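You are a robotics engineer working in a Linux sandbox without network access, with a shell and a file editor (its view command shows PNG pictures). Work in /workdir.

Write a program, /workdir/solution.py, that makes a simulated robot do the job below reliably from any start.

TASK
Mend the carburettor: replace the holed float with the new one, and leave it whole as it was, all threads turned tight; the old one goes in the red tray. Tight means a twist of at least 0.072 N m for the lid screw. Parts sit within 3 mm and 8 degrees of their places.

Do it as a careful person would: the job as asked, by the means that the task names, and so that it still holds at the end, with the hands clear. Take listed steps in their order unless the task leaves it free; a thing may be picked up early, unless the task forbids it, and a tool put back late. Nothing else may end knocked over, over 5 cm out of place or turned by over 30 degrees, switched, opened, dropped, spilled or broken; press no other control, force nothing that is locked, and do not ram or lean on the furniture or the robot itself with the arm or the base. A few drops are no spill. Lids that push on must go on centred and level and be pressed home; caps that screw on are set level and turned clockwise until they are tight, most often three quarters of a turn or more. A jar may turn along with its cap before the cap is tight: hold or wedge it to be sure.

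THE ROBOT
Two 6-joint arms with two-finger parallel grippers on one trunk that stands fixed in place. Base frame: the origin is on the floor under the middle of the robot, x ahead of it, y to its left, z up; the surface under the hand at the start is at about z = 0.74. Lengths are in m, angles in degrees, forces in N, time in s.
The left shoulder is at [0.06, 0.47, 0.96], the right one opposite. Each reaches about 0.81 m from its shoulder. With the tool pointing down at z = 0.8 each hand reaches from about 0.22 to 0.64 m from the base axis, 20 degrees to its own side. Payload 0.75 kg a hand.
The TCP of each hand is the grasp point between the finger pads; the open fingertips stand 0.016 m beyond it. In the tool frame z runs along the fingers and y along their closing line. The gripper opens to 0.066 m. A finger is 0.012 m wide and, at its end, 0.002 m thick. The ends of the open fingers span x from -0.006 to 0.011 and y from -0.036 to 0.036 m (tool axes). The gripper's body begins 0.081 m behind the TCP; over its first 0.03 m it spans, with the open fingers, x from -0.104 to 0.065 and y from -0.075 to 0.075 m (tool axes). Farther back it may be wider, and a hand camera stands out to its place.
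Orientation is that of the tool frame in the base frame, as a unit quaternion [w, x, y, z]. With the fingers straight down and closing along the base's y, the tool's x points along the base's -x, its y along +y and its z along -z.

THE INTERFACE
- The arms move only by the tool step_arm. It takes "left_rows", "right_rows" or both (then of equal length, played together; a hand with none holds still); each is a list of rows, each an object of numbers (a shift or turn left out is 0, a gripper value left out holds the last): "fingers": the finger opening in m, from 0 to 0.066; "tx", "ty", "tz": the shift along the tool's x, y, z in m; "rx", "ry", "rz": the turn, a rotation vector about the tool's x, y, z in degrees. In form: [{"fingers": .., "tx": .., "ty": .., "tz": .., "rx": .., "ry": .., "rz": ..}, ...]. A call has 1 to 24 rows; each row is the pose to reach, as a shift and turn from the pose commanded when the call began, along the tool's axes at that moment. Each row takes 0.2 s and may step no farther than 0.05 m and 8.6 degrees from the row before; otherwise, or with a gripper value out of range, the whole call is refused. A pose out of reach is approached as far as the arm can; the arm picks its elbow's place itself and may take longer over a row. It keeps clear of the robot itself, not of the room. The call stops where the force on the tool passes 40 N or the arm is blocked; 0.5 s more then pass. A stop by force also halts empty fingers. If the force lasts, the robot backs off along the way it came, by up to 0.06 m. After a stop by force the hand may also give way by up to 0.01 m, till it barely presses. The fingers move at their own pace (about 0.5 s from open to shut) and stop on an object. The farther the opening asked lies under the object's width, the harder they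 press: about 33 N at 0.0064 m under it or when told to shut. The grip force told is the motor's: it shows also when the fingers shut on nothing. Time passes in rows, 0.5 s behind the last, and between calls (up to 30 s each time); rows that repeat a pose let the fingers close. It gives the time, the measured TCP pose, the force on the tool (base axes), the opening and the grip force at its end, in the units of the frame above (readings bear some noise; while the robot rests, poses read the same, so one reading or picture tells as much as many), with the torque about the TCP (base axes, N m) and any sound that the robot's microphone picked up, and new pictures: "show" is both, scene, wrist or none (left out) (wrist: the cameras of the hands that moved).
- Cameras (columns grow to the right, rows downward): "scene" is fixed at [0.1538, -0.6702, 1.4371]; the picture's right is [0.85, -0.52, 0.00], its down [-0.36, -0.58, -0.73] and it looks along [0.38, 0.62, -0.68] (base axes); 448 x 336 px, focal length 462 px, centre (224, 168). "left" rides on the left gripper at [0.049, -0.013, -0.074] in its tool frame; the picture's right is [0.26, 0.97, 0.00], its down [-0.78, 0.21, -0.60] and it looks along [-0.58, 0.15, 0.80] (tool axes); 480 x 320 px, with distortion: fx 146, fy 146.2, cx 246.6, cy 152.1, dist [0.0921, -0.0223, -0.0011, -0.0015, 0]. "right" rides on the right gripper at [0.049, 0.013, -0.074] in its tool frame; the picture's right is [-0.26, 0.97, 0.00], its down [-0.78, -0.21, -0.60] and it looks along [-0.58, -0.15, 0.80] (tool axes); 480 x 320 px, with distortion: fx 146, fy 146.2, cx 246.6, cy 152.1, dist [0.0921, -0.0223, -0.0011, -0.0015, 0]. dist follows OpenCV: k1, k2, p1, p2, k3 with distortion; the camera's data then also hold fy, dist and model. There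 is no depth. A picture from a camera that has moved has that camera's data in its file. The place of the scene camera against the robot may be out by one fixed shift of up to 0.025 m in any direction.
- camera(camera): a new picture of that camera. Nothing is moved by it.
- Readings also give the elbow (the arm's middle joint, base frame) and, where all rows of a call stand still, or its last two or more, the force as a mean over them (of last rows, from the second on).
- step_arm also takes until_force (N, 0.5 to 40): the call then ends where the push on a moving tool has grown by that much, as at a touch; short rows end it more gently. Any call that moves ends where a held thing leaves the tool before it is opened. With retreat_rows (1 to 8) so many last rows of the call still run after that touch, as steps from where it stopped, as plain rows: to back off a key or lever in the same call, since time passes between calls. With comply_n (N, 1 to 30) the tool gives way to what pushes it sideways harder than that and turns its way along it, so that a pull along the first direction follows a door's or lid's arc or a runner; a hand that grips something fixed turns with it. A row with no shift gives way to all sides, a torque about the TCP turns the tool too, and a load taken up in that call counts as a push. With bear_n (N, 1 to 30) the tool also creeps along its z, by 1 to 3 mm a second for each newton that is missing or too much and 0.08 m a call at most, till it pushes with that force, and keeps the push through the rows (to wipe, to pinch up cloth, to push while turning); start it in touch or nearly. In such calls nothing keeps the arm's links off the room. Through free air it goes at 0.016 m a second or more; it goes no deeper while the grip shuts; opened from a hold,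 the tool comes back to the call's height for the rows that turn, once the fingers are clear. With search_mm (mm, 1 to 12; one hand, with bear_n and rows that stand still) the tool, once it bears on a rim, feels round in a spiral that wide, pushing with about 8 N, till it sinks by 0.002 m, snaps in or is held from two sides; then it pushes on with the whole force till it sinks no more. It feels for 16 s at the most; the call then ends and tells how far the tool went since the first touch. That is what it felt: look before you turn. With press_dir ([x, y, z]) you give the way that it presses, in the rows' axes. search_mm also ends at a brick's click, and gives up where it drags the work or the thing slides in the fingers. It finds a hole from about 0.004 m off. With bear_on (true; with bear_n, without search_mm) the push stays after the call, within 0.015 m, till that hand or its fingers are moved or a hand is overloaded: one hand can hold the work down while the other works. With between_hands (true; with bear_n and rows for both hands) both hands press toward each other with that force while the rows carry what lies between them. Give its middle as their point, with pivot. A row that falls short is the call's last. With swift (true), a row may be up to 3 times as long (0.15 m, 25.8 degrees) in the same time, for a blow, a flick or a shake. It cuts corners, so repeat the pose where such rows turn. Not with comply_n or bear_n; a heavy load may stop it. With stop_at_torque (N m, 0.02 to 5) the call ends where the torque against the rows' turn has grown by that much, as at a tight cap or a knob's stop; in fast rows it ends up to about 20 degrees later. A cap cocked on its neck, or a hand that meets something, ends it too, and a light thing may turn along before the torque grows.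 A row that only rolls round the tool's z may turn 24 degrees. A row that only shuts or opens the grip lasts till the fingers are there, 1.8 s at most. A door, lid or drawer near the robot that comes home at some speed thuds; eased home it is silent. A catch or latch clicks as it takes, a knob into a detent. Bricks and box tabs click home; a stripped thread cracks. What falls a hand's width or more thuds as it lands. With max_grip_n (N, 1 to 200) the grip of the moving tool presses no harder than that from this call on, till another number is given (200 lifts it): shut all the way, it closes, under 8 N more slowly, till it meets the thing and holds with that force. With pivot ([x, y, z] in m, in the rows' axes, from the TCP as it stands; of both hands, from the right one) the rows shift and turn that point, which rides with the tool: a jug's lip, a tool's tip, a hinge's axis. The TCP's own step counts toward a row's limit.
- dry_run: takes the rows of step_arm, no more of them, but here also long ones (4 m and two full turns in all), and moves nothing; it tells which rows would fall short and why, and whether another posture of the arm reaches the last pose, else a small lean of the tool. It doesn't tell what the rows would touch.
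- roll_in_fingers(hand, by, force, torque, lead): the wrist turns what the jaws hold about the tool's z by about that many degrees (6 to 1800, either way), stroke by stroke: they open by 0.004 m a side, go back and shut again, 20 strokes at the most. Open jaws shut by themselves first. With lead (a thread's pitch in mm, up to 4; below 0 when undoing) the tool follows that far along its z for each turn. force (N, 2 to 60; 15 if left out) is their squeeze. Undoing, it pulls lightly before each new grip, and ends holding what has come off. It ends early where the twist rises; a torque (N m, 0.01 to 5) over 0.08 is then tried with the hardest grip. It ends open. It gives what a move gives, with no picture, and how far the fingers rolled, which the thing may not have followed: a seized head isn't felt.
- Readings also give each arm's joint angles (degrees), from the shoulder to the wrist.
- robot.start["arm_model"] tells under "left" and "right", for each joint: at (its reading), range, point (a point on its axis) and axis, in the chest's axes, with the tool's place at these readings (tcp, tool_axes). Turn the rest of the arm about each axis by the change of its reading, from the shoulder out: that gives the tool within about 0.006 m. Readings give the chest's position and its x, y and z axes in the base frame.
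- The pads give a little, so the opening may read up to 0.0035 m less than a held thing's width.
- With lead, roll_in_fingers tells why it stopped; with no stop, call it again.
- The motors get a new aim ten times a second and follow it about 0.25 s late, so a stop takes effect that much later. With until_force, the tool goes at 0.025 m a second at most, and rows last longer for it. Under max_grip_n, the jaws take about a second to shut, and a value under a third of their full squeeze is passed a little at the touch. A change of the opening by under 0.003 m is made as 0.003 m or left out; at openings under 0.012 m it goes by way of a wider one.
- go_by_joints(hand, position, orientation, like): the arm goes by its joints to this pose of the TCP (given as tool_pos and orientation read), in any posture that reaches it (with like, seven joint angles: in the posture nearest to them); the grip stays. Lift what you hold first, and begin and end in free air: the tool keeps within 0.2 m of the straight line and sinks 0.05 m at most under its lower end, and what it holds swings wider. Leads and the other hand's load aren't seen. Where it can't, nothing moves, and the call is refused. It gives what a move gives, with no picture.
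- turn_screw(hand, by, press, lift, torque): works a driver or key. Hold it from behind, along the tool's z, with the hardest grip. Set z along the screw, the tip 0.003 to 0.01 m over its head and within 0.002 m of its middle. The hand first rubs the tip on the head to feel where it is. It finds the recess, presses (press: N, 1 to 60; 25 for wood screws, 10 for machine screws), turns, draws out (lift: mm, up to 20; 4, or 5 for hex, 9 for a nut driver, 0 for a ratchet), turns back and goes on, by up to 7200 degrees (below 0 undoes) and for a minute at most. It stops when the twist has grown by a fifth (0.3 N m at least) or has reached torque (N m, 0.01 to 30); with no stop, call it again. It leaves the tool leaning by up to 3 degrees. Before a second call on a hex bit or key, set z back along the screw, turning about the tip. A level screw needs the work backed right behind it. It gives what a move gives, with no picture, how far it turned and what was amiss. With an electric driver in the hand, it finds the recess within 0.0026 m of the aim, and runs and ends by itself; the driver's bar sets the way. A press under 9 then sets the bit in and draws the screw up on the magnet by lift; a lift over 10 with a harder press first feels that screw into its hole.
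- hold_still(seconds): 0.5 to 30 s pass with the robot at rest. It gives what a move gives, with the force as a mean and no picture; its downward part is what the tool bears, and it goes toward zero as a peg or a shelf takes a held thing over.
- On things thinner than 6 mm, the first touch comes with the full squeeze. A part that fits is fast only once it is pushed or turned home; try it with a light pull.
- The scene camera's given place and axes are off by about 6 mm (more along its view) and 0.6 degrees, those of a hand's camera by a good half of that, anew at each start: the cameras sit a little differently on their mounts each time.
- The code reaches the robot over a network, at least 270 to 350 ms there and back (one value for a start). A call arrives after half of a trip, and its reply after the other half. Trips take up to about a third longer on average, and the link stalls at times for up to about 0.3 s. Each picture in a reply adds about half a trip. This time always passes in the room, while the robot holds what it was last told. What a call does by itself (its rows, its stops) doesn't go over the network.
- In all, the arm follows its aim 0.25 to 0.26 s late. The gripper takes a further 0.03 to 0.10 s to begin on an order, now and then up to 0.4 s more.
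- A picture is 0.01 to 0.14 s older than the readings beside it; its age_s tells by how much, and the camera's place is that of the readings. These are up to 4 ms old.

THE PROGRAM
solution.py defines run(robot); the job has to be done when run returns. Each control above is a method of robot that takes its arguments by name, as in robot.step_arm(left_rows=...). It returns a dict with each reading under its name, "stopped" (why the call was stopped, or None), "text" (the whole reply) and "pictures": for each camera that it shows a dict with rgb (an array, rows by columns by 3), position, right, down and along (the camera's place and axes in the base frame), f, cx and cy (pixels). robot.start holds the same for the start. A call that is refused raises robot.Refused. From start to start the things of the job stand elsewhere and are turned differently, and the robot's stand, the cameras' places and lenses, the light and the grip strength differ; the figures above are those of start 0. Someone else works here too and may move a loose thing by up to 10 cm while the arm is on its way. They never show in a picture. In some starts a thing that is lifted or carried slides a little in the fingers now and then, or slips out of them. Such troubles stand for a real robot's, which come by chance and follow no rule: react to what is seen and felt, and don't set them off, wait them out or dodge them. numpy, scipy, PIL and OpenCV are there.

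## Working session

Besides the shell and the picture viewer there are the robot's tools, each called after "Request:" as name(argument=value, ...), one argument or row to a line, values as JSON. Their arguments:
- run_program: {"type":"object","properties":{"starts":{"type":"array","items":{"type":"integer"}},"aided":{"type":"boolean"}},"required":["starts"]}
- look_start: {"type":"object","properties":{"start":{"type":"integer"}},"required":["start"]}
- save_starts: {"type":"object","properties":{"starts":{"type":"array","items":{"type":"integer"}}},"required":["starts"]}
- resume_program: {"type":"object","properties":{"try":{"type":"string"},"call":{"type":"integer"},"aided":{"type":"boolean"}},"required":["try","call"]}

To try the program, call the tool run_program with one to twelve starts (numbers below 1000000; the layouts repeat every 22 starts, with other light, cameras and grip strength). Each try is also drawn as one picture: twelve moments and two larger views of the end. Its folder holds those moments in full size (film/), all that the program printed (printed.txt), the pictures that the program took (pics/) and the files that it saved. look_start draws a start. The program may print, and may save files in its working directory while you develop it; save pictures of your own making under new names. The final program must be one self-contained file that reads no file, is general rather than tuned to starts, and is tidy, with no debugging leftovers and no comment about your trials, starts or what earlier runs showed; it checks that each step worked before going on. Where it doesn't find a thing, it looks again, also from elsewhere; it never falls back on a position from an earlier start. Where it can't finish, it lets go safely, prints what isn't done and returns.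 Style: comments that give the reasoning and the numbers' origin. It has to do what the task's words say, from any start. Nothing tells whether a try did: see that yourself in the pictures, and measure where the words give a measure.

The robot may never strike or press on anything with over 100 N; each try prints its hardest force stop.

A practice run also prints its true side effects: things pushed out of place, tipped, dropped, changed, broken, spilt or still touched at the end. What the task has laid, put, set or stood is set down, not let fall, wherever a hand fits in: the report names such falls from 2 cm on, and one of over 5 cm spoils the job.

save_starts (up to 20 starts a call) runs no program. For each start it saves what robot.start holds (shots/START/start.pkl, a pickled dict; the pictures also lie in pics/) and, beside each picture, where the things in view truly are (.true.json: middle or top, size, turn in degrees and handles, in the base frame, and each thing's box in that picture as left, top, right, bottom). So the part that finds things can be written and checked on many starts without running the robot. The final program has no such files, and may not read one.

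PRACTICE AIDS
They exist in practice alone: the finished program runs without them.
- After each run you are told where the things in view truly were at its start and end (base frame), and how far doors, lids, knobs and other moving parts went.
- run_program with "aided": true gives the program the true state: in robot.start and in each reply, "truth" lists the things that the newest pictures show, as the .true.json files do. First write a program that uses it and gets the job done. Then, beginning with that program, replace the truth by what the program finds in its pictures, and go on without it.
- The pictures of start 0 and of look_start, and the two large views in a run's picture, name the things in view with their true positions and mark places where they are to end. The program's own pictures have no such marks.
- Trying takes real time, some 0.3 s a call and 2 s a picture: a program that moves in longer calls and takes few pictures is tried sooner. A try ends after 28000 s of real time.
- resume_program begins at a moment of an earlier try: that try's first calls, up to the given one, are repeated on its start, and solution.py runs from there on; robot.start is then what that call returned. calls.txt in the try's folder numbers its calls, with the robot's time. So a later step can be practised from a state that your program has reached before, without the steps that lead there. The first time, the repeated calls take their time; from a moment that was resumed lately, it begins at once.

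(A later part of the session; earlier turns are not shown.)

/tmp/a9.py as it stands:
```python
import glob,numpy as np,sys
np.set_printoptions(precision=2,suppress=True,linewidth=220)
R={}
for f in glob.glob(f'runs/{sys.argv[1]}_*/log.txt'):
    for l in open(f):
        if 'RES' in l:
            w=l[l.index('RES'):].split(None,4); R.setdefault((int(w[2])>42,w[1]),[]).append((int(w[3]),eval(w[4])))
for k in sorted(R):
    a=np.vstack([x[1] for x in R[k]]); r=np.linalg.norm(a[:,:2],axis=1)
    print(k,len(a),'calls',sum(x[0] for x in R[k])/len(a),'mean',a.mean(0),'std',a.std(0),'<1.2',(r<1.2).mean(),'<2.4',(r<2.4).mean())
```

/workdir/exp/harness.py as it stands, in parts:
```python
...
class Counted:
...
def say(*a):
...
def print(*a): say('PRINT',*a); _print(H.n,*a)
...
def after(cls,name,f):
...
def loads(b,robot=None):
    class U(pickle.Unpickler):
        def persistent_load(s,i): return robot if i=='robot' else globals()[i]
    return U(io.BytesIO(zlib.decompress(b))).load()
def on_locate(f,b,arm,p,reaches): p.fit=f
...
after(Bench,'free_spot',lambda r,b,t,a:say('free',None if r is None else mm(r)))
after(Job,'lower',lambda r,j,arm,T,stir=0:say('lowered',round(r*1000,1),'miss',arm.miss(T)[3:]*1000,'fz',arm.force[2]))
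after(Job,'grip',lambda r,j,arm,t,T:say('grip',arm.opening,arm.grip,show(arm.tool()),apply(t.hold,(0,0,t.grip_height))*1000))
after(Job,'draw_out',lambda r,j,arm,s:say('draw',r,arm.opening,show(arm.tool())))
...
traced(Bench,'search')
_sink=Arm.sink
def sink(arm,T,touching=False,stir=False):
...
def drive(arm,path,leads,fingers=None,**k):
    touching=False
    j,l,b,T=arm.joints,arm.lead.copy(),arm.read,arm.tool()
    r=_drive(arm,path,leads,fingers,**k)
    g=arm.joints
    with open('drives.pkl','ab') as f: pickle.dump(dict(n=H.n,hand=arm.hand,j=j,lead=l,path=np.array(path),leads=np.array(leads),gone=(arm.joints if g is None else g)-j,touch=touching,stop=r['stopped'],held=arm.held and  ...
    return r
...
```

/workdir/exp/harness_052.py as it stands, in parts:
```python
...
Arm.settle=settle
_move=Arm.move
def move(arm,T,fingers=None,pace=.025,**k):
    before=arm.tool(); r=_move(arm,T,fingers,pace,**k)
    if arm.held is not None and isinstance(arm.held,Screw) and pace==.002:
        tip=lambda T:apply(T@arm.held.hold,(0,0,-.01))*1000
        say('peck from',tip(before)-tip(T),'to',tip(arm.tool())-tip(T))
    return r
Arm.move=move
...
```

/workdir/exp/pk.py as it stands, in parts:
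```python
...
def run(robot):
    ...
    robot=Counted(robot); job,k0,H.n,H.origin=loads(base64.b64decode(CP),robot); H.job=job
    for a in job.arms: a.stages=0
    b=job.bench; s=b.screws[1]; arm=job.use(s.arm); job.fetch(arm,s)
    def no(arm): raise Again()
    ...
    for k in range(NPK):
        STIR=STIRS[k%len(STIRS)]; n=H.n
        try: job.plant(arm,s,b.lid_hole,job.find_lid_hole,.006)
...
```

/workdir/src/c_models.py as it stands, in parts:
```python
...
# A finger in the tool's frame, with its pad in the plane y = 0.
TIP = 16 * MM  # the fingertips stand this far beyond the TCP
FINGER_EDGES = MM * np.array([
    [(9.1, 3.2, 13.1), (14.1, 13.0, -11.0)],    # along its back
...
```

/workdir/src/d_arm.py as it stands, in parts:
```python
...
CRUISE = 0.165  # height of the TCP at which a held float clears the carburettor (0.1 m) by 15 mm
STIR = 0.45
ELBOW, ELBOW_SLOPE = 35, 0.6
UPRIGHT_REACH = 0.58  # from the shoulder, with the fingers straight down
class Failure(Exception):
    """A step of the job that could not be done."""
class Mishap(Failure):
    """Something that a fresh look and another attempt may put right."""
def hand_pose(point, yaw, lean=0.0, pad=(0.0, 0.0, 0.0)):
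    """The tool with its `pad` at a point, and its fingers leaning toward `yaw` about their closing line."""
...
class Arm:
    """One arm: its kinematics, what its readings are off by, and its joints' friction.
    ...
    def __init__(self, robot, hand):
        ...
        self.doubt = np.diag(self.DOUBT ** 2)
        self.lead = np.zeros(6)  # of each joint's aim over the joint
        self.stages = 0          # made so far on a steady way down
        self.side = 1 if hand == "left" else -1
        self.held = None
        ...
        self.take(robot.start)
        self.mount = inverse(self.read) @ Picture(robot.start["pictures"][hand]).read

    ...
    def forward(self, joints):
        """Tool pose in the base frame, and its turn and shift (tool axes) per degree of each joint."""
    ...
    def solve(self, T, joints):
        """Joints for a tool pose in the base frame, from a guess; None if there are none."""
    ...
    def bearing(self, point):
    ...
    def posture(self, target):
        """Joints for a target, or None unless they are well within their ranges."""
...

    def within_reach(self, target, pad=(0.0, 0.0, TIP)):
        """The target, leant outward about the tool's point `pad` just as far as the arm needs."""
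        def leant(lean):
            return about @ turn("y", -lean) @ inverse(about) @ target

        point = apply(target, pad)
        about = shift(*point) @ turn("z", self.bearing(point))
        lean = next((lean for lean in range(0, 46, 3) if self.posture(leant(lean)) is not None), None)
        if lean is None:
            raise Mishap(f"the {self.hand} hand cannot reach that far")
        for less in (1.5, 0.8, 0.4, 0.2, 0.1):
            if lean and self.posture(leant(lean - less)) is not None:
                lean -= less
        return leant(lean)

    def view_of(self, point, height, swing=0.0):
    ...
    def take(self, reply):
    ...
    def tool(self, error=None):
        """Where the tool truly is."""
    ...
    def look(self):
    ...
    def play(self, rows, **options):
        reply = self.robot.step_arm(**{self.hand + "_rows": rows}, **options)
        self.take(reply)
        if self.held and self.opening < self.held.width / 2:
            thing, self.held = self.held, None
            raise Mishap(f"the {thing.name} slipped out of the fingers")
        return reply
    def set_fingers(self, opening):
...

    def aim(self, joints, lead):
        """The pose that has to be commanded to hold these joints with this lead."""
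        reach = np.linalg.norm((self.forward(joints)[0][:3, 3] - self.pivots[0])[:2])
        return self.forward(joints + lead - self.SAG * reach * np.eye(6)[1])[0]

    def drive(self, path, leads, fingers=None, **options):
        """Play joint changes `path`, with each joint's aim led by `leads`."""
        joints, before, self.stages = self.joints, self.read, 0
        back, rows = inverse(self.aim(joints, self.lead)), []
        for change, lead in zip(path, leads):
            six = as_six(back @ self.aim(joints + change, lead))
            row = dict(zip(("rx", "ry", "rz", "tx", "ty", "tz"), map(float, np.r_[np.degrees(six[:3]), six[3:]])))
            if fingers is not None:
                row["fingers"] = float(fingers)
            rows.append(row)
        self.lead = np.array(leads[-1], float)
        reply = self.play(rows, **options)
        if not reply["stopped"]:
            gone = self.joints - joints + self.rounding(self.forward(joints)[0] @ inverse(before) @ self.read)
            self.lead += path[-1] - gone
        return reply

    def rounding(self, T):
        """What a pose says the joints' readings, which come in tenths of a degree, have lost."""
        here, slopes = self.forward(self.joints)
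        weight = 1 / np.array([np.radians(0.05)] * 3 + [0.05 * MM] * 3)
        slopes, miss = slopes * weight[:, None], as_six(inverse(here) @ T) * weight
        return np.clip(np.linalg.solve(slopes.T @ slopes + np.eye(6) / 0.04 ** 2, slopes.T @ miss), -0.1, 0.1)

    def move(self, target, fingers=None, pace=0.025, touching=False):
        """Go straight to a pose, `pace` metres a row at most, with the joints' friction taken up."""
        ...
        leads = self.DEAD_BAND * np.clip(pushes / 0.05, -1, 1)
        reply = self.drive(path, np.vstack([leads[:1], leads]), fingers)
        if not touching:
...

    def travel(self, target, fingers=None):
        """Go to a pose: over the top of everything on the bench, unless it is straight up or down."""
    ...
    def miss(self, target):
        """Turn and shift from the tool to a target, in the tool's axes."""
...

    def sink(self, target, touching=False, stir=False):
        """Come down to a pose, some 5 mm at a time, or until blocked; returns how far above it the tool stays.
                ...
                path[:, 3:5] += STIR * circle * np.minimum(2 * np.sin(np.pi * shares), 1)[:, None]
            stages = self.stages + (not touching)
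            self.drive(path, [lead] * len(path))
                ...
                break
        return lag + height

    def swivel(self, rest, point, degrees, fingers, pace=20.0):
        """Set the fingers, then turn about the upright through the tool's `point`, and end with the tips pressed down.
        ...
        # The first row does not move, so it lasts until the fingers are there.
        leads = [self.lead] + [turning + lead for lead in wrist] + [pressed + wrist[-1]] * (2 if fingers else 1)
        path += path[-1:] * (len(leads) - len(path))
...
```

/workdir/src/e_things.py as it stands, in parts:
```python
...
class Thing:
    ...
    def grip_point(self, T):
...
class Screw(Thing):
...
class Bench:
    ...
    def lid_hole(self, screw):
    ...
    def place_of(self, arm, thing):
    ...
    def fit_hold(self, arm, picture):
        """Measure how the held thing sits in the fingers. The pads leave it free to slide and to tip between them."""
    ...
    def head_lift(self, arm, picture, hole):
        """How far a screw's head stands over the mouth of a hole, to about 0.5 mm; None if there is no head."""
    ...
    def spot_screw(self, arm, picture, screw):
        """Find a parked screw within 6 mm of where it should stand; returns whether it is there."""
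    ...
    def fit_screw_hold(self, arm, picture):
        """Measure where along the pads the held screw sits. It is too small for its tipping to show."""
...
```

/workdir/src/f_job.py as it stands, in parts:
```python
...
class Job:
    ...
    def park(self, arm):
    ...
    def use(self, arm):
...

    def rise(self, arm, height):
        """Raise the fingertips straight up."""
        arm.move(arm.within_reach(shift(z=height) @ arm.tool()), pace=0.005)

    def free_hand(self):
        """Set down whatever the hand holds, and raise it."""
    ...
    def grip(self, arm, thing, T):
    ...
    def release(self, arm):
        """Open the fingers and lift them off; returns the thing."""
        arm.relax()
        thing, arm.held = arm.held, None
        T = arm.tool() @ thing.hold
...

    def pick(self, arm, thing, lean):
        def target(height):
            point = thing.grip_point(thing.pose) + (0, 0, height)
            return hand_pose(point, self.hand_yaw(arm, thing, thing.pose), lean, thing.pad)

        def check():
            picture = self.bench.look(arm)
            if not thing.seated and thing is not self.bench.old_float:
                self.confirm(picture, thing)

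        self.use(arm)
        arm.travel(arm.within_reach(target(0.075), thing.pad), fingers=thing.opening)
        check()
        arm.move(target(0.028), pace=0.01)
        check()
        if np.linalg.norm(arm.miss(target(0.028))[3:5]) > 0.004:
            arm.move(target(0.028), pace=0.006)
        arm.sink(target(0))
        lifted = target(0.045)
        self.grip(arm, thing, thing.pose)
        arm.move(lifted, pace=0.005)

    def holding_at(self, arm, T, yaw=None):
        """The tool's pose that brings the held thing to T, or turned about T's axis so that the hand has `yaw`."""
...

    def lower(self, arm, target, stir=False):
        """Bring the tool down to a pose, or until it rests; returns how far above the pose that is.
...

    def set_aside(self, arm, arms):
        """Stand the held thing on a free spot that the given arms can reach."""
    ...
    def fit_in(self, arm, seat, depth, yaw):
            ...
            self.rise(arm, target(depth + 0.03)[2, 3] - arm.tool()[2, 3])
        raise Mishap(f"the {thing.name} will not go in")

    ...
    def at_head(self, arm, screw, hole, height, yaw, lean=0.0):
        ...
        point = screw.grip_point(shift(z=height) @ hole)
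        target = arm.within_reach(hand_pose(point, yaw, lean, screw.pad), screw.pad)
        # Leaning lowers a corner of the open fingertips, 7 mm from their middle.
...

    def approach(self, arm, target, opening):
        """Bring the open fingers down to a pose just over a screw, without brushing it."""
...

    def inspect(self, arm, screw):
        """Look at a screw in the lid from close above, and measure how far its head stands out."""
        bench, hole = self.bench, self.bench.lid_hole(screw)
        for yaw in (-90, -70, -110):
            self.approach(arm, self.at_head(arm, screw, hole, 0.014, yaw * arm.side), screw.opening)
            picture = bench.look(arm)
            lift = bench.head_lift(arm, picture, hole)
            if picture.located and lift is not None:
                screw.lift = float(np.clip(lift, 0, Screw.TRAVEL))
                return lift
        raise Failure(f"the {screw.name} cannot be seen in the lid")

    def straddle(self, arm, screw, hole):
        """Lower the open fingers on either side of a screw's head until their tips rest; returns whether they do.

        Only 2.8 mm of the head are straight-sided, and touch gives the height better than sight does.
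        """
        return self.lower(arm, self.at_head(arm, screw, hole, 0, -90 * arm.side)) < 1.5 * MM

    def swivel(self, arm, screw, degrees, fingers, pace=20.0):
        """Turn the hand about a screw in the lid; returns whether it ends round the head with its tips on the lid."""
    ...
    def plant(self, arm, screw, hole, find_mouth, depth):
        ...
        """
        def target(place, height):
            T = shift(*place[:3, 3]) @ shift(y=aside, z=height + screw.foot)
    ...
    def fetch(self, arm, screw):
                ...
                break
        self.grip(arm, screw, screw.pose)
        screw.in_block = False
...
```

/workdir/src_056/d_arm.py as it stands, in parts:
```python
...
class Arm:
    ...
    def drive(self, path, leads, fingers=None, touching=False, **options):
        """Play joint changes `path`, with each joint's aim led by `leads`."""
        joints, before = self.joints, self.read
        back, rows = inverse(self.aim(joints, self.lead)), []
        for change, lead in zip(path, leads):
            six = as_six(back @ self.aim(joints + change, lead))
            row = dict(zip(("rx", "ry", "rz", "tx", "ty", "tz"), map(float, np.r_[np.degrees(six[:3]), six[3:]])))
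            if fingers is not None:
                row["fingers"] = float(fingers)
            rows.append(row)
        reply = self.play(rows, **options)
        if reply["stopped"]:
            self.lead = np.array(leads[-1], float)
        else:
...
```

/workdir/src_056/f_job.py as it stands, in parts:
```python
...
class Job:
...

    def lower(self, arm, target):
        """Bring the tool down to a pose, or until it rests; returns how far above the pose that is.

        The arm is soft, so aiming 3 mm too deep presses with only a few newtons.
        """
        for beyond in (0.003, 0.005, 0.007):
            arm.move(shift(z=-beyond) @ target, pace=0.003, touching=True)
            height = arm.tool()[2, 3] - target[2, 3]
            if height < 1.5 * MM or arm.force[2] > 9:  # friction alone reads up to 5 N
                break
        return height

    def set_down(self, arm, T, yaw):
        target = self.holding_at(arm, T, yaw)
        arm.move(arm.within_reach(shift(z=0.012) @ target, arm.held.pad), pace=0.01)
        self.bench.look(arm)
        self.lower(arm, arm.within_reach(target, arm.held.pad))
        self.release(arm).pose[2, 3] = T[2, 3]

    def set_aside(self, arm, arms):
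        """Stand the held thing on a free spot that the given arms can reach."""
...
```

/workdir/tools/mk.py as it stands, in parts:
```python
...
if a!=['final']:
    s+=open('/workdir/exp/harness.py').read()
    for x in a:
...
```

```bash
cd /workdir && cut -c12-200 runs/064_start4/log.txt
```

```text
  > park left
  roll 3 alt {} 1.1
     1  0.2  0.5  0.5  0.5  0.6  0.4  0.2  0.4  0.2  0.4  0.3  0.4  0.3  0.3
     2 -0.3 -0.8  0.0  0.1  1.5  1.0 -0.2  0.1 -0.5 -0.1  0.1 -0.4 -0.7 -0.6
     4  0.5  0.5  0.0  0.3 -0.9 -0.3  0.7  0.0  0.8  0.0  0.3  0.2  0.6  0.6
  3mm z alt {} 1.1
     1  0.1  0.0  0.4  0.5  0.4  0.4  0.6  0.1  0.1  0.0  0.1  0.1  0.1 -0.1
     2  0.1  0.2 -0.5  0.4  0.5  0.3  1.2  2.3  2.4  2.2  2.5  2.6  2.7  1.3
     4 -0.6  0.1  0.2 -0.5 -0.3  0.0 -0.9 -1.6 -1.8 -0.8 -1.9 -1.8 -1.5 -0.4
  roll 3 alt {'comply_n': 30} 1.1
     1  0.0  0.1  0.0  0.0  0.1  0.0  0.1  0.2  0.2  0.2  0.2  0.2  0.1  0.1
     2  0.2  0.8 -0.3 -0.3  0.3  0.0  0.5  0.9  1.1  1.0  1.0  1.0  1.1  0.6
     4 -0.1 -0.8  0.2  0.1 -0.5  0.1 -0.8 -1.1 -1.2 -1.1 -1.1 -1.1 -0.9 -0.3
  3mm z alt {'comply_n': 30} 1.1
     1  0.0 -0.1  0.0 -0.1  0.0  0.0  0.0  0.0 -0.1  0.0  0.0  0.0  0.0  0.0
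     2 -0.3 -0.5  0.8 -0.8 -0.7 -0.7  0.2  0.3 -0.1 -0.2 -0.2 -0.1  0.0  0.1
     4 -0.4  0.2 -1.0  0.4 -0.3 -0.3 -0.9 -0.3 -0.2 -0.4 -0.5 -0.1 -0.8 -0.6
  roll 3 alt {'until_force': 40} 1.1
     1 -0.1  0.0  0.0 -0.1 -0.1 -0.1 -0.1 -0.1 -0.1  0.0  0.0  0.0  0.0  0.1
     2 -1.1 -0.6 -0.5 -0.8 -0.8 -1.6 -1.4 -1.2 -1.2 -0.5 -0.6 -0.6  0.1  0.1
     4  1.2  0.4  0.5  1.1  1.0  1.0  1.0  0.9  1.0  0.3  0.3  0.2  0.1  0.1
  3mm z alt {'until_force': 40} 1.1
     1  0.0 -0.1 -0.1  0.0  0.0 -0.5 -0.6 -0.7 -0.7 -0.7 -0.6 -0.7 -0.6 -0.7
     2  0.3  0.3 -0.1 -0.1  0.7  1.3  0.9  0.0 -0.1 -0.1 -0.2  0.0 -0.1  0.1
     4 -0.5  0.0  0.0  0.2 -0.8 -0.7 -0.3  0.2  0.2  0.2 -0.3  0.1 -0.4 -0.1
  roll 3 alt {'swift': True} 1.1
     1  0.1  0.4  0.5  0.5  0.5  0.6  0.4  0.5  0.6  0.6  0.6  0.6  0.4  0.5
     2 -1.3 -1.9 -1.3 -1.2 -0.7  0.0 -1.3 -1.4 -0.9  0.0 -0.1  0.0 -1.3 -0.8
     4  1.1  1.4  0.8  1.0  0.4 -0.1  1.2  1.0  0.5 -0.1  0.0 -0.2  1.3  0.4
  3mm z alt {'swift': True} 1.1
     1  0.1 -0.1  0.1  0.0  0.0 -0.1  0.1  0.0  0.1  0.1  0.0  0.1  0.1  0.0
     2  0.3 -0.1  0.7  0.9  0.3  0.2  1.0  0.8  0.7  0.8  0.2  1.1  1.5  1.3
     4 -0.5  0.7 -0.7 -0.3  0.1  0.4 -0.9  0.0 -0.3 -0.6  0.2 -0.6 -1.0 -0.3
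  roll 3 alt {'stop_at_torque': 5} 1.1
     1 -0.2  0.0  0.0 -0.2 -0.1  0.0  0.0  0.0 -0.2  0.0  0.0  0.0 -0.1 -0.2
     2 -1.4 -1.8 -0.4 -1.6 -1.4 -0.9 -1.5 -0.7 -1.6 -1.3 -0.8 -0.9 -1.2 -2.2
     4  1.0  0.7 -0.2  1.1  0.4 -0.1  0.4 -0.1  1.0  0.3  0.1  0.2  0.7  1.3
  3mm z alt {'stop_at_torque': 5} 1.1
     1  0.2  0.3  0.3  0.2  0.4  0.4  0.5  0.4  0.5  0.4  0.5  0.4  0.6  0.2
     2  0.5  0.8  1.2 -0.4  0.1  0.5  0.8  0.6  1.3  1.2  1.0  0.9  1.6  2.1
     4 -0.8 -1.1 -1.6  0.2 -0.7 -0.3 -1.3 -0.3 -1.7 -0.7 -1.2 -0.6 -1.6 -1.8
```

```bash
cd /workdir && cat > /tmp/e4.py <<'EOF'
from ed import *
f='src/d_arm.py'
sub(f,'''        self.lead = np.zeros(6)  # of each joint's aim over the joint
        self.stages = 0          # made so far on a steady way down
''','''        self.droop = np.zeros(6)  # how far the joints rest from their aims, beyond friction and SAG
''')
sub(f,'''        self.mount = inverse(self.read)''','''        self.command = self.aim(self.joints, np.zeros(6))  # the pose from which the robot counts the next rows
        self.mount = inverse(self.read)''')
between(f,'    def aim(self','    def move(','''    def aim(self, joints, lead):
        """The pose that has to be commanded to hold these joints with their aims ahead by `lead`."""
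        reach = np.linalg.norm((self.forward(joints)[0][:3, 3] - self.pivots[0])[:2])
        aims = joints + lead + self.droop - self.SAG * reach * np.eye(6)[1]
        return self.read @ inverse(self.forward(self.joints)[0]) @ self.forward(aims)[0]

    def lead(self):
        """How far each joint's aim is ahead of it now."""
        return np.linalg.solve(self.forward(self.joints)[1], as_six(inverse(self.aim(self.joints, 0)) @ self.command))

    def drive(self, path, leads, fingers=None, **options):
        """Play joint changes `path`, with each joint's aim led by `leads`."""
        back, rows = inverse(self.command), []
        for change, lead in zip(path, leads):
            self.command = self.command if lead is None else self.aim(self.joints + change, lead)
            six = as_six(back @ self.command)
            rows.append(dict(zip(("rx", "ry", "rz", "tx", "ty", "tz"), map(float, np.r_[np.degrees(six[:3]), six[3:]]))))
            if fingers is not None:
                rows[-1]["fingers"] = float(fingers)
        return self.play(rows, **options)

    def learn(self, before, leads):
        lead, gone = self.lead(), self.joints - before
        stray = self.STRETCH * (lead[4] - leads[4])
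        expected = np.where(gone * np.sign(leads) > 0.25, leads, np.clip(lead - stray, -self.DEAD_BAND, self.DEAD_BAND))
        self.droop = self.droop + 0.5 * (lead - stray - expected) + 0.15 * stray

''')
sub(f,'''        self.take(reply)
        if self.held and''','''        self.take(reply)
        if reply["stopped"]:
            self.command = self.aim(self.joints, np.zeros(6))
        if self.held and''')
between(f,'''        reply = self.drive(path, np.vstack''','    def travel(','''        before = self.joints
        reply = self.drive(path, np.vstack([leads[:1], leads]), fingers)
        if not touching and not reply["stopped"]:
            self.learn(before, leads[-1])
        return reply

    def relax(self):
        """Stop pressing on what the tool has come down on."""
        self.drive([np.zeros(6)] * 2, [self.lead() / 2, np.zeros(6)])

''')
between(f,'''            stages = self.stages + (not touching)''','''        return lag + height''','''            before = self.joints
            self.drive(path, [lead] * len(path))
            lag = (self.tool() - target)[2, 3] - height
            if not touching:
                self.learn(before, lead)
            elif lag > 0.005:
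                break
''')
sub(f,"leads = [self.lead] + [turning","leads = [None] + [turning")
f='exp/harness.py'
sub(f,"arm.lead.copy()","arm.lead()")
sub(f,"leads=np.array(leads),","leads=np.array([l if x is None else x for x in leads]),droop=arm.droop,cmd=arm.command,read=arm.read,")
EOF
./py /tmp/e4.py
cat > exp/n5.py <<'EOF'

def run(robot):
    robot=Counted(robot); job=Job(robot); arm=job.arms[0]; job.park(job.arms[1])
    np.set_printoptions(precision=2,suppress=True,linewidth=250)
    tip=np.array([.003,0,.026])
    for P in (np.array([0.43,-0.012,0.075]),np.array([0.42,-0.06,0.08])):
        at=lambda h: hand_pose(P+(0,0,h),90,0,tip)
        b=turn('z',-arm.bearing(P))[:3,:3]
        def err(h): return b@(apply(arm.tool(),tip)-P-(0,0,h))*1000
        def S(): arm.sink(at(.012)); arm.sink(at(-.005))
        def F(): arm.move(at(.015),pace=.006); arm.move(at(-.005),pace=.003)
        R={'S':[],'F':[]}
        for k in range(12):
            for name,f in (('S',S),('F',F)):
                arm.travel(hand_pose((.45,-.2,.06),90))
                arm.travel(arm.within_reach(at(.045),tip)); arm.move(at(.03),pace=.006)
                f(); R[name].append(err(-.005))
        for name in R: say('RES',name,round(arm.joints[2]),0,np.array(R[name]).round(2).tolist())
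EOF
python tools/mk.py n5
```

```text
(no output)
```

Request:
run_program(
  starts=[4,26],
  aided=true,
)

```text
start 4: the program crashed; ended at 38 s after 16 calls; force stops 1, the hardest at 51 N; side effects: cb lid is still touched; picture: runs/065_start4/film.png
truly, at the start (base frame, m): new float middle [0.483, -0.065, 0.766], turned -107.0 degrees; float chamber lid middle [0.483, -0.19, 0.821], turned -90.0 degrees; lid screw middle [0.483, -0.159, 0.806], turned -90.0 degrees; lid screw middle [0.483, -0.221, 0.806], turned -90.0 degrees; red tray top [0.344, -0.039, 0.744], turned 70.0 degrees; red tray middle [0.344, -0.039, 0.751], turned -110.0 degrees; cross screwdriver middle [0.358, -0.304, 0.755], turned 51.0 degrees; screw block middle [0.547, -0.358, 0.746], turned -103.0 degrees; finned head middle [0.398, -0.55, 0.755], turned -90.0 degrees; new barrel middle [0.556, -0.565, 0.778], turned -90.0 degrees; carburettor leaflet middle [0.72, -0.249, 0.873], turned -94.0 degrees; brass washer middle [0.378, -0.66, 0.757], turned -90.0 degrees; new piston middle [0.483, -0.675, 0.762], turned -90.0 degrees; head nut middle [0.326, -0.66, 0.754], turned -90.0 degrees; black plug cap middle [0.568, -0.675, 0.761], turned -90.0 degrees; brass washer middle [0.378, -0.707, 0.757], turned -90.0 degrees
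truly, at the end (base frame, m): new float middle [0.483, -0.065, 0.766], turned -107.0 degrees; float chamber lid middle [0.483, -0.19, 0.821], turned -90.0 degrees; lid screw middle [0.483, -0.159, 0.806], turned -90.0 degrees; lid screw middle [0.483, -0.221, 0.806], turned -90.0 degrees; red tray top [0.344, -0.039, 0.744], turned 70.0 degrees; cross screwdriver middle [0.358, -0.304, 0.755], turned 51.0 degrees; screw block middle [0.547, -0.358, 0.746], turned -103.0 degrees; red tray middle [0.344, -0.039, 0.751], turned -110.0 degrees; carburettor leaflet middle [0.72, -0.249, 0.873], turned -94.0 degrees; finned head middle [0.398, -0.55, 0.755], turned -90.0 degrees; new barrel middle [0.556, -0.565, 0.778], turned -90.0 degrees
16 !! None stopped in row 8 (right hand): the force on the tool passed its limit at 51 N (the readings are from after the stop); the commanded pose is now the measured one
Traceback (most recent call last):
  File "solution.py", line 1889, in run
    arm.travel(hand_pose((.45,-.2,.06),90))
    ~~~~~~~~~~^^^^^^^^^^^^^^^^^^^^^^^^^^^^^
  File "solution.py", line 801, in travel
    raise Mishap(f"the {self.hand} arm met something on its way")
<run_path>.Mishap: the right arm met something on its way

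start 26: the program crashed; ended at 11 s after 3 calls; force stops 1, the hardest at 58 N; side effects: cb lid is still touched; picture: runs/065_start26/film.png
truly, at the start (base frame, m): new float middle [0.483, -0.065, 0.766], turned -107.0 degrees; float chamber lid middle [0.483, -0.19, 0.821], turned -90.0 degrees; red tray top [0.344, -0.039, 0.744], turned 70.0 degrees; red tray middle [0.344, -0.039, 0.751], turned -110.0 degrees; cross screwdriver middle [0.358, -0.304, 0.755], turned 51.0 degrees; screw block middle [0.547, -0.358, 0.746], turned -103.0 degrees; finned head middle [0.398, -0.55, 0.755], turned -90.0 degrees; new barrel middle [0.556, -0.565, 0.778], turned -90.0 degrees
truly, at the end (base frame, m): new float middle [0.483, -0.065, 0.766], turned -107.0 degrees; float chamber lid middle [0.483, -0.19, 0.821], turned -90.0 degrees; lid screw middle [0.483, -0.159, 0.806], turned -90.0 degrees; lid screw middle [0.483, -0.221, 0.806], turned -90.0 degrees; red tray top [0.344, -0.039, 0.744], turned 70.0 degrees; cross screwdriver middle [0.358, -0.304, 0.755], turned 51.0 degrees; screw block middle [0.547, -0.358, 0.746], turned -103.0 degrees; red tray middle [0.344, -0.039, 0.751], turned -110.0 degrees; carburettor leaflet middle [0.72, -0.249, 0.873], turned -94.0 degrees; new barrel middle [0.556, -0.565, 0.778], turned -90.0 degrees
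3 !! None stopped in row 8 (right hand): the force on the tool passed its limit at 58 N (the readings are from after the stop); the commanded pose is now the measured one
Traceback (most recent call last):
  File "solution.py", line 1889, in run
    arm.travel(hand_pose((.45,-.2,.06),90))
    ~~~~~~~~~~^^^^^^^^^^^^^^^^^^^^^^^^^^^^^
  File "solution.py", line 801, in travel
    raise Mishap(f"the {self.hand} arm met something on its way")
<run_path>.Mishap: the right arm met something on its way
```

```bash
cd /workdir && ./py /tmp/a9.py 065; ./py -c "
from stp import *
for d in drives('065_start4')[:50]:
    print(d['n'],d['j'][:3],d['droop'],d['lead'])"
```

```text
1 [57.2 43.1 37.3] [0. 0. 0. 0. 0. 0.] [ 0. -0. -0.  0. -0.  0.]
2 [16.2  8.3 84.8] [0. 0. 0. 0. 0. 0.] [-0.  0.  0. -0. -0.  0.]
3 [34.4 27.3 81.2] [ 0.2  0.1 -0.3 -0.  -0.1  0.2] [ 0.5  0.5  0.1 -0.1 -0.6 -0.1]
4 [34.6 34.2 85.9] [ 0.2  1.5 -0.1  0.2 -0.2 -0.1] [ 0.3  1.4  2.1  0.2 -1.   0. ]
5 [34.4 29.3 80.3] [ 0.2  0.6  0.1  0.2 -0.2  0.2] [ 0.1 -1.5 -0.5 -0.1  0.3 -0.1]
6 [51.3 55.  31.8] [ 0.2  0.3  0.2  0.  -0.3  0.1] [ 0.3 -0.1  0.9 -0.3 -0.6  0.3]
7 [51.2 56.1 33.1] [ 0.2  0.1  0.3 -0.1 -0.4  0.1] [-0.2  0.2  1.2 -0.2 -0.5 -0.3]
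8 [51.3 61.9 24. ] [ 0.2 -0.   0.5 -0.2 -0.4  0.1] [ 0.3  0.5  0.1 -0.1 -0.1 -0.2]
9 [51.3 62.4 24.4] [ 0.2 -0.3  0.8 -0.2 -0.6  0.1] [-0.  -0.6  2.5 -0.2 -1.3  0.3]
10 [51.3 63.6 25.2] [ 0.2 -1.2  1.2 -0.2 -0.9  0.1] [-0.  -1.2  2.6 -0.1 -1.2 -0.1]
11 [51.3 62.3 27.1] [ 0.2 -1.3  1.5 -0.2 -1.   0.1] [ 0.  -0.6  1.4  0.  -0.6  0. ]
12 [51.3 61.7 29.5] [ 0.2 -1.3  1.5 -0.2 -0.9  0.1] [-0.   0.  -0.1  0.2  0.1 -0. ]
13 [51.3 61.9 30.9] [ 0.2 -1.4  1.6 -0.3 -1.   0.1] [ 0.  -0.   0.7 -0.  -0.3  0.2]
14 [51.3 61.9 30.6] [ 0.2 -1.5  1.8 -0.3 -1.1  0.1] [ 0.   0.1  1.5 -0.1 -0.7  0.3]
15 [51.3 52.8 33.4] [ 0.2 -1.2  1.8 -0.2 -0.9  0.1] [ 0.1  0.3 -1.2  0.2  1.  -0.1]
16 [34.7 25.8 83.5] [ 0.2 -1.   1.7 -0.2 -0.7  0.2] [-0.3  0.4 -1.6 -0.1  1.  -0.2]
```

```bash
cd /workdir && cat > exp/n5.py <<'EOF'

def run(robot):
    robot=Counted(robot); job=Job(robot); arm=job.arms[0]; job.park(job.arms[1])
    np.set_printoptions(precision=2,suppress=True,linewidth=250)
    tip=np.array([.003,0,.026])
    for P in (np.array([0.43,-0.022,0.075]),np.array([0.42,-0.06,0.08])):
        ab=turn('z',arm.bearing(P))
        at=lambda h,l=0: shift(*P)@shift(z=h)@ab@turn('y',-l)@inverse(ab)@hand_pose((0,0,0),90,0,tip)
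        b=turn('z',-arm.bearing(P))[:3,:3]
        def err(h): return b@(apply(arm.tool(),tip)-P-(0,0,h))*1000
        def S(): arm.move(at(.03),pace=.006); arm.sink(at(.012)); arm.sink(at(-.005))
        def L(a,b,c,pace=.003):
            def f(): arm.move(at(.03,a),pace=.006); arm.move(at(.012,b),pace=.004); arm.move(at(-.005,c),pace=pace)
            return f
        W=(('S',S),('F',L(0,0,0)),('out3',L(6,3,0)),('out1.5',L(3,1.5,0)),('in3',L(0,3,6)))
        R={n:[] for n,f in W}
        arm.travel(arm.within_reach(at(.06),tip))
        for k in range(12):
            for name,f in W:
                arm.move(shift(y=-.02)@at(.075,4)); arm.move(at(.045,2))
                f(); R[name].append(err(-.005))
        for name in R: say('RES',name,30 if P[1]>-.04 else 50,0,np.array(R[name]).round(2).tolist())
EOF
python tools/mk.py n5
```

```text
(no output)
```

Request:
run_program(
  starts=[4,26],
  aided=true,
)

```text
start 4: the program ran to its end; ended at 1540 s after 712 calls; force stops 0; side effects: none; picture: runs/066_start4/film.png
truly, at the start (base frame, m): new float middle [0.483, -0.065, 0.766], turned -107.0 degrees; float chamber lid middle [0.483, -0.19, 0.821], turned -90.0 degrees; lid screw middle [0.483, -0.159, 0.806], turned -90.0 degrees; lid screw middle [0.483, -0.221, 0.806], turned -90.0 degrees; red tray top [0.344, -0.039, 0.744], turned 70.0 degrees; red tray middle [0.344, -0.039, 0.751], turned -110.0 degrees; cross screwdriver middle [0.358, -0.304, 0.755], turned 51.0 degrees; screw block middle [0.547, -0.358, 0.746], turned -103.0 degrees; finned head middle [0.398, -0.55, 0.755], turned -90.0 degrees; new barrel middle [0.556, -0.565, 0.778], turned -90.0 degrees; carburettor leaflet middle [0.72, -0.249, 0.873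], turned -94.0 degrees; brass washer middle [0.378, -0.66, 0.757], turned -90.0 degrees; new piston middle [0.483, -0.675, 0.762], turned -90.0 degrees; head nut middle [0.326, -0.66, 0.754], turned -90.0 degrees; black plug cap middle [0.568, -0.675, 0.761], turned -90.0 degrees; brass washer middle [0.378, -0.707, 0.757], turned -90.0 degrees
truly, at the end (base frame, m): new float middle [0.483, -0.065, 0.766], turned -107.0 degrees; float chamber lid middle [0.483, -0.19, 0.821], turned -90.0 degrees; red tray top [0.344, -0.039, 0.744], turned 70.0 degrees; red tray middle [0.344, -0.039, 0.751], turned -110.0 degrees; cross screwdriver middle [0.358, -0.304, 0.755], turned 51.0 degrees; screw block middle [0.547, -0.358, 0.746], turned -103.0 degrees; carburettor leaflet middle [0.72, -0.249, 0.873], turned -94.0 degrees

start 26: the program ran to its end; ended at 1534 s after 718 calls; force stops 0; side effects: none; picture: runs/066_start26/film.png
truly, at the start (base frame, m): new float middle [0.483, -0.065, 0.766], turned -107.0 degrees; float chamber lid middle [0.483, -0.19, 0.821], turned -90.0 degrees; red tray top [0.344, -0.039, 0.744], turned 70.0 degrees; red tray middle [0.344, -0.039, 0.751], turned -110.0 degrees; cross screwdriver middle [0.358, -0.304, 0.755], turned 51.0 degrees; screw block middle [0.547, -0.358, 0.746], turned -103.0 degrees; finned head middle [0.398, -0.55, 0.755], turned -90.0 degrees; new barrel middle [0.556, -0.565, 0.778], turned -90.0 degrees
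truly, at the end (base frame, m): new float middle [0.558, -0.1, 0.766], turned -104.0 degrees; float chamber lid middle [0.483, -0.19, 0.821], turned -90.0 degrees; red tray top [0.344, -0.039, 0.744], turned 70.0 degrees; red tray middle [0.344, -0.039, 0.751], turned -110.0 degrees; cross screwdriver middle [0.358, -0.304, 0.755], turned 51.0 degrees; screw block middle [0.547, -0.358, 0.746], turned -103.0 degrees; carburettor leaflet middle [0.72, -0.249, 0.873], turned -94.0 degrees
```

```bash
cd /workdir && ./py /tmp/a9.py 066
```

```text
(False, 'F') 24 calls 0.0 mean [-0.35  0.19 -0.74] std [1.01 0.56 2.14] <1.2 0.6666666666666666 <2.4 1.0
(False, 'S') 24 calls 0.0 mean [-0.71  0.04 -2.9 ] std [1.83 0.4  3.91] <1.2 0.5416666666666666 <2.4 0.7083333333333334
(False, 'in3') 24 calls 0.0 mean [-0.43  0.16  0.1 ] std [0.64 0.75 0.5 ] <1.2 0.75 <2.4 1.0
(False, 'out1.5') 24 calls 0.0 mean [-0.05 -0.11  0.6 ] std [0.89 0.78 1.1 ] <1.2 0.5833333333333334 <2.4 0.9583333333333334
(False, 'out3') 24 calls 0.0 mean [0.11 0.04 0.38] std [0.5  0.52 0.6 ] <1.2 1.0 <2.4 1.0
(True, 'F') 24 calls 0.0 mean [0.01 0.09 0.54] std [0.54 0.61 0.87] <1.2 0.8333333333333334 <2.4 1.0
(True, 'S') 24 calls 0.0 mean [-0.99  0.02 -1.04] std [1.37 0.43 1.54] <1.2 0.5833333333333334 <2.4 0.875
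(True, 'in3') 24 calls 0.0 mean [0.68 0.29 0.21] std [0.52 0.61 0.51] <1.2 0.75 <2.4 1.0
(True, 'out1.5') 24 calls 0.0 mean [-0.05  0.12  0.37] std [0.74 0.88 0.8 ] <1.2 0.7916666666666666 <2.4 0.9583333333333334
(True, 'out3') 24 calls 0.0 mean [-0.31  0.   -0.07] std [0.6  0.75 0.71] <1.2 0.75 <2.4 1.0
```

```bash
cd /workdir && cat > /tmp/e5.py <<'EOF'
from ed import *
import re
f='src/d_arm.py'
between(f,'    def sink(self','    def swivel(','')
sub(f,"STIR = 0.45\n","")
sub(f,'''    def within_reach(self, target, pad=(0.0, 0.0, TIP)):
        """The target, leant outward about the tool's point `pad` just as far as the arm needs."""
        def leant(lean):
            return about @ turn("y", -lean) @ inverse(about) @ target

        point = apply(target, pad)
        about = shift(*point) @ turn("z", self.bearing(point))
        lean = next((lean for lean in range(0, 46, 3) if self.posture(leant(lean)) is not None), None)
        if lean is None:
            raise Mishap(f"the {self.hand} hand cannot reach that far")
        for less in (1.5, 0.8, 0.4, 0.2, 0.1):
            if lean and self.posture(leant(lean - less)) is not None:
                lean -= less
        return leant(lean)
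''','''    def tip(self, T):
        """Where the foot of the held thing, or else the middle of the fingertips, is with the tool at T."""
        return apply(T @ self.held.hold, (0, 0, -self.held.foot)) if self.held else apply(T, FINGERTIPS)

    def leant(self, target, degrees, swing=0.0):
        """The target, leant about its tip away from the shoulder, or `swing` degrees beside that way."""
        about = shift(*self.tip(target)) @ turn("z", self.bearing(self.tip(target)) + swing)
        return about @ turn("y", -degrees) @ inverse(about) @ target

    def within_reach(self, target):
        """The target, leant outward just as far as the arm needs."""
        lean = next((lean for lean in range(0, 46, 3) if self.posture(self.leant(target, lean)) is not None), None)
        if lean is None:
            raise Mishap(f"the {self.hand} hand cannot reach that far")
        for less in (1.5, 0.8, 0.4, 0.2):
            if lean and self.posture(self.leant(target, lean - less)) is not None:
                lean -= less
        return self.leant(target, lean)

    def above(self, target, height):
        """The pose at a height on the best way down to a target.

        Going straight down, the heavy joints hardly move, so they stick and slip and the
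        tool ends 2 mm off. If the hand straightens up meanwhile, by a degree in 6 mm,
        they all slide steadily, and it ends within about half a millimetre.
        """
        return shift(z=height) @ self.leant(target, min(height / 0.0055, 7), 25 * self.side)
''')
sub('src/c_models.py',"TIP = 16 * MM  # the fingertips stand this far beyond the TCP\n","FINGERTIPS = MM * np.array([3, 0, 14])  # the middle of their last 4 mm\n")
f='src/f_job.py'
between(f,'    def rise(self','    def free_hand(','''    def rise(self, arm, height):
        """Raise the hand straight up."""
        arm.move(arm.within_reach(shift(z=height) @ arm.tool()), pace=0.005)

''')
between(f,'    def pick(self','    def holding_at(','''    def pick(self, arm, thing, lean):
        def target():
            return hand_pose(thing.grip_point(thing.pose), self.hand_yaw(arm, thing, thing.pose), lean, thing.pad)

        self.use(arm)
        arm.travel(arm.within_reach(arm.above(target(), 0.075)), fingers=thing.opening)
        for height in (0.028, 0.018):
            picture = self.bench.look(arm)
            if not thing.seated and thing is not self.bench.old_float:
                self.confirm(picture, thing)
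            arm.move(arm.above(target(), height), pace=0.008)
        arm.move(target(), pace=0.004)
        self.grip(arm, thing, thing.pose)
        self.rise(arm, 0.045)

''')
between(f,'    def lower(self','    def set_aside(','''    def lower(self, arm, target):
        """Bring the tool down to a pose, or until it rests; returns how far above the pose that is.

        The arm is soft, so aiming 2 or 4 mm too deep presses with only as many newtons.
        """
        for beyond in (0.002, 0.004):
            arm.move(arm.above(target, -beyond), pace=0.003, touching=True)
            height = arm.tip(arm.tool())[2] - arm.tip(target)[2]
            if not 1.2 * MM < height < 4 * MM or arm.force[2] > 6:  # friction alone reads up to 5 N
                break
        return height

    def set_down(self, arm, T, yaw):
        target = arm.within_reach(self.holding_at(arm, T, yaw))
        arm.move(arm.above(target, 0.016), pace=0.01)
        self.bench.look(arm)
        self.lower(arm, target)
        self.release(arm).pose[2, 3] = T[2, 3]

''')
between(f,'''        def target(height):
            return arm.within_reach(self.holding_at(arm, shift(z=height) @ seat''','''        raise Mishap(f"the {thing.name} will not go in")''','''        def target(height):
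            return arm.within_reach(self.holding_at(arm, shift(z=height) @ seat, yaw))

        # A deep part is tried in the mouth first, so that a miss presses no harder.
        entered = depth - 0.004
        arm.travel(arm.above(target(entered), 0.035))
        for _ in range(4):
            bench.fit_hold(arm, bench.look(arm))
            arm.move(arm.above(target(entered), 0.016), pace=0.004)
            picture = bench.look(arm)
            bench.fit_hold(arm, picture)
            if picture.located and self.lower(arm, target(entered)) < 2.5 * MM and (
                    not entered or self.lower(arm, target(0)) < 4 * MM):
                self.release(arm)
                thing.pose, thing.seated = seat, True
                return
            self.rise(arm, (target(depth + 0.005) - arm.tool())[2, 3])
            arm.move(arm.above(target(entered), 0.035))
''')
sub(f,"arm.within_reach(hand_pose(point, yaw, lean, screw.pad), screw.pad)","arm.within_reach(hand_pose(point, yaw, lean, screw.pad))")
between(f,'    def approach(self','    def straddle(','''    def inspect(self, arm, screw):
        """Look at a screw in the lid from close above, and measure how far its head stands out."""
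        bench, hole = self.bench, self.bench.lid_hole(screw)
        for yaw in (-90, -70, -110):
            target = self.at_head(arm, screw, hole, 0, yaw * arm.side)
            if np.linalg.norm(arm.miss(target)[3:5]) > 0.025:
                arm.travel(arm.above(target, 0.035), fingers=screw.opening)
                bench.look(arm)
            else:
                arm.set_fingers(screw.opening)
                self.rise(arm, (target - arm.tool())[2, 3] + 0.022)
            arm.move(arm.above(target, 0.015), pace=0.005)
            picture = bench.look(arm)
            lift = bench.head_lift(arm, picture, hole)
            if picture.located and lift is not None:
                screw.lift = float(np.clip(lift, 0, Screw.TRAVEL))
                return lift
        raise Failure(f"the {screw.name} cannot be seen in the lid")

''')
between(f,'''        def target(place, height):''','''            arm.relax()
            self.rise(arm, 0.045)''','''        def target(place, depth):
            T = shift(*place[:3, 3]) @ shift(y=aside, z=screw.foot - depth)
            return arm.within_reach(self.holding_at(arm, T, -90 * arm.side))

        # The pads fix the screw's tip crosswise, but along them it may have tipped unseen.
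        for aside in MM * np.array([0, 0, 1.5, -1.5, 0, 3, -3, 1.5, -1.5, 0, 4.5, -4.5]):
            mouth = find_mouth(arm, screw)
            arm.move(arm.above(target(mouth, 0.002), 0.043))
            arm.move(arm.above(target(mouth, 0.002), 0.015), pace=0.005)
            self.bench.fit_screw_hold(arm, self.bench.look(arm))
            if self.lower(arm, target(mouth, 0.002)) < 0:
                if np.linalg.norm((hole(screw) - mouth)[:2, 3]) > 1.5 * MM:
                    # The shank draws a turned lid back until the tip is over the thread.
                    arm.move(target(hole(screw), 0.004), pace=0.002, touching=True)
                if self.lower(arm, target(hole(screw), depth)) < 1.8 * MM:
                    self.release(arm).pose = None
                    return
''')
between(f,'''        def target(height):
            return self.at_head(arm, screw, screw.pose''','''        self.grip(arm, screw, screw.pose)''','''        def target(height):
            return arm.above(self.at_head(arm, screw, screw.pose, -0.0022, -90 * arm.side), height)

        def find(picture):
            if not bench.spot_screw(arm, picture, screw):
                raise Mishap(f"the {screw.name} is not where it was stood")

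        screw.pose = bench.place_of(arm, screw)
        for height, go in ((0.05, arm.travel), (0.016, arm.move)):
            go(target(height), 0.02)
            picture = bench.look(arm)
            if screw.in_block:
                self.confirm(picture, bench.block)
                screw.pose = bench.place_of(arm, screw)
        find(picture)
        for leeway in (0.6, 0.7, 0.8, 1.0, 1.3, np.inf):
            arm.move(target(0), pace=0.003)
            find(bench.look(arm))
            if np.all(np.abs(arm.miss(target(0))[3:]) < MM * leeway * np.array([3, 1, 2])):
                break
            arm.move(target(0.016), pace=0.004)
''')
f='exp/harness.py'
between(f,'_sink=Arm.sink','CP=None','''_move=Arm.move
def move(arm,T,fingers=None,pace=.025,touching=False):
    r=_move(arm,T,fingers,pace,touching)
    if pace<=.003: say('down to z',round(arm.tip(T)[2]*1000,1),'off',(arm.tip(arm.tool())-arm.tip(T))*1000,'fz',arm.force[2],'elbow',round(arm.joints[2]))
    return r
Arm.move=move
''')
between(f,"after(Job,'lower'","after(Job,'grip'","after(Job,'lower',lambda r,j,arm,T:say('lowered',round(r*1000,1)))\n")
sub('exp/pk.py',"    for a in job.arms: a.stages=0\n","")
sub('exp/pk.py',"STIR=STIRS[k%len(STIRS)]; ","STIR=0; ")
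sub('exp/harness.py','''    return U(io.BytesIO(zlib.decompress(b))).load()''','''    r=U(io.BytesIO(zlib.decompress(b))).load()
    if isinstance(r[0],Job):
        for a in r[0].arms:
            if 'lead' in a.__dict__: l=a.__dict__.pop('lead'); a.droop=np.zeros(6); a.command=a.aim(a.joints,l)
    return r''')
EOF
./py /tmp/e5.py; grep -n "within_reach(.*,.*pad\|TIP\b" src/*.py
python tools/mk.py runs/056_start3/cp07_397.st NPK=12 pk
```

```text
src/f_job.py:301:        target = arm.within_reach(hand_pose(point, yaw, lean, screw.pad))
```

Request:
resume_program(
  try="056_start3",
  call=397,
  aided=true,
)

```text
start 3: the program crashed; ended at 972 s after 92 calls; force stops 1, the hardest at 40 N; side effects: none; picture: runs/067_start3/film.png
truly, at the start (base frame, m): new float middle [0.51, 0.106, 0.766], turned 136.0 degrees; float chamber lid middle [0.433, -0.04, 0.821], turned -90.0 degrees; lid screw middle [0.433, -0.009, 0.806], turned -90.0 degrees; lid screw middle [0.433, -0.071, 0.806], turned -90.0 degrees; red tray top [0.378, 0.084, 0.744], turned -126.0 degrees; cross screwdriver middle [0.326, -0.198, 0.755], turned 76.0 degrees; screw block middle [0.455, -0.192, 0.746], turned -90.0 degrees; red tray middle [0.378, 0.084, 0.751], turned 54.0 degrees; finned head middle [0.348, -0.4, 0.755], turned -90.0 degrees; new barrel middle [0.506, -0.415, 0.778], turned -90.0 degrees; carburettor leaflet middle [0.684, -0.105, 0.873], turned -89.0 degrees; brass washer middle [0.328, -0.51, 0.757], turned -90.0 degrees; head nut middle [0.276, -0.51, 0.754], turned -90.0 degrees
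truly, at the end (base frame, m): float chamber lid middle [0.433, -0.039, 0.821], turned -91.0 degrees; lid screw middle [0.433, -0.009, 0.81], turned 29.0 degrees; holed float middle [0.377, 0.087, 0.77], turned -77.0 degrees; red tray top [0.378, 0.084, 0.744], turned -126.0 degrees; red tray middle [0.378, 0.084, 0.751], turned 54.0 degrees; screw block middle [0.453, -0.193, 0.746], turned -89.0 degrees; cross screwdriver middle [0.326, -0.198, 0.755], turned 76.0 degrees; carburettor leaflet middle [0.684, -0.105, 0.873], turned -89.0 degrees; finned head middle [0.348, -0.4, 0.755], turned -90.0 degrees; new barrel middle [0.506, -0.415, 0.778], turned -90.0 degrees
488 !! None stopped in row 10 (right hand): the force on the tool passed its limit at 40 N (the readings are from after the stop); the commanded pose is now the measured one
489 !! None stopped in row 5 (right hand): the held thing left the tool; the commanded pose is now the measured one
Traceback (most recent call last):
  File "solution.py", line 1863, in run
    try: job.plant(arm,s,b.lid_hole,job.find_lid_hole,.006)
         ~~~~~~~~~^^^^^^^^^^^^^^^^^^^^^^^^^^^^^^^^^^^^^^^^^
  File "solution.py", line 1750, in w
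    try: return g(s,*a,**k)
                ~^^^^^^^^^^
  File "solution.py", line 1533, in plant
    mouth = find_mouth(arm, screw)
  File "solution.py", line 1562, in find_lid_hole
    self.view_lid(arm)
    ~~~~~~~~~~~~~^^^^^
  File "solution.py", line 1557, in view_lid
    arm.travel(arm.within_reach(hand_pose((0, -0.035 * arm.side, 0.135), -90 * arm.side)))
    ~~~~~~~~~~^^^^^^^^^^^^^^^^^^^^^^^^^^^^^^^^^^^^^^^^^^^^^^^^^^^^^^^^^^^^^^^^^^^^^^^^^^^^
  File "solution.py", line 812, in travel
    if self.move(stop, fingers)["stopped"]:
       ~~~~~~~~~^^^^^^^^^^^^^^^
  File "solution.py", line 1820, in move
    r=_move(arm,T,fingers,pace,touching)
  File "solution.py", line 798, in move
    reply = self.drive(path, np.vstack([leads[:1], leads]), fingers)
  File "solution.py", line 1845, in drive
    r=_drive(arm,path,leads,fingers,**k)
  File "solution.py", line 770, in drive
    return self.play(rows, **options)
           ~~~~~~~~~^^^^^^^^^^^^^^^^^
  File "solution.py", line 745, in play
    raise Mishap(f"the {thing.name} slipped out of the fingers")
<run_path>.Mishap: the left screw slipped out of the fingers
```

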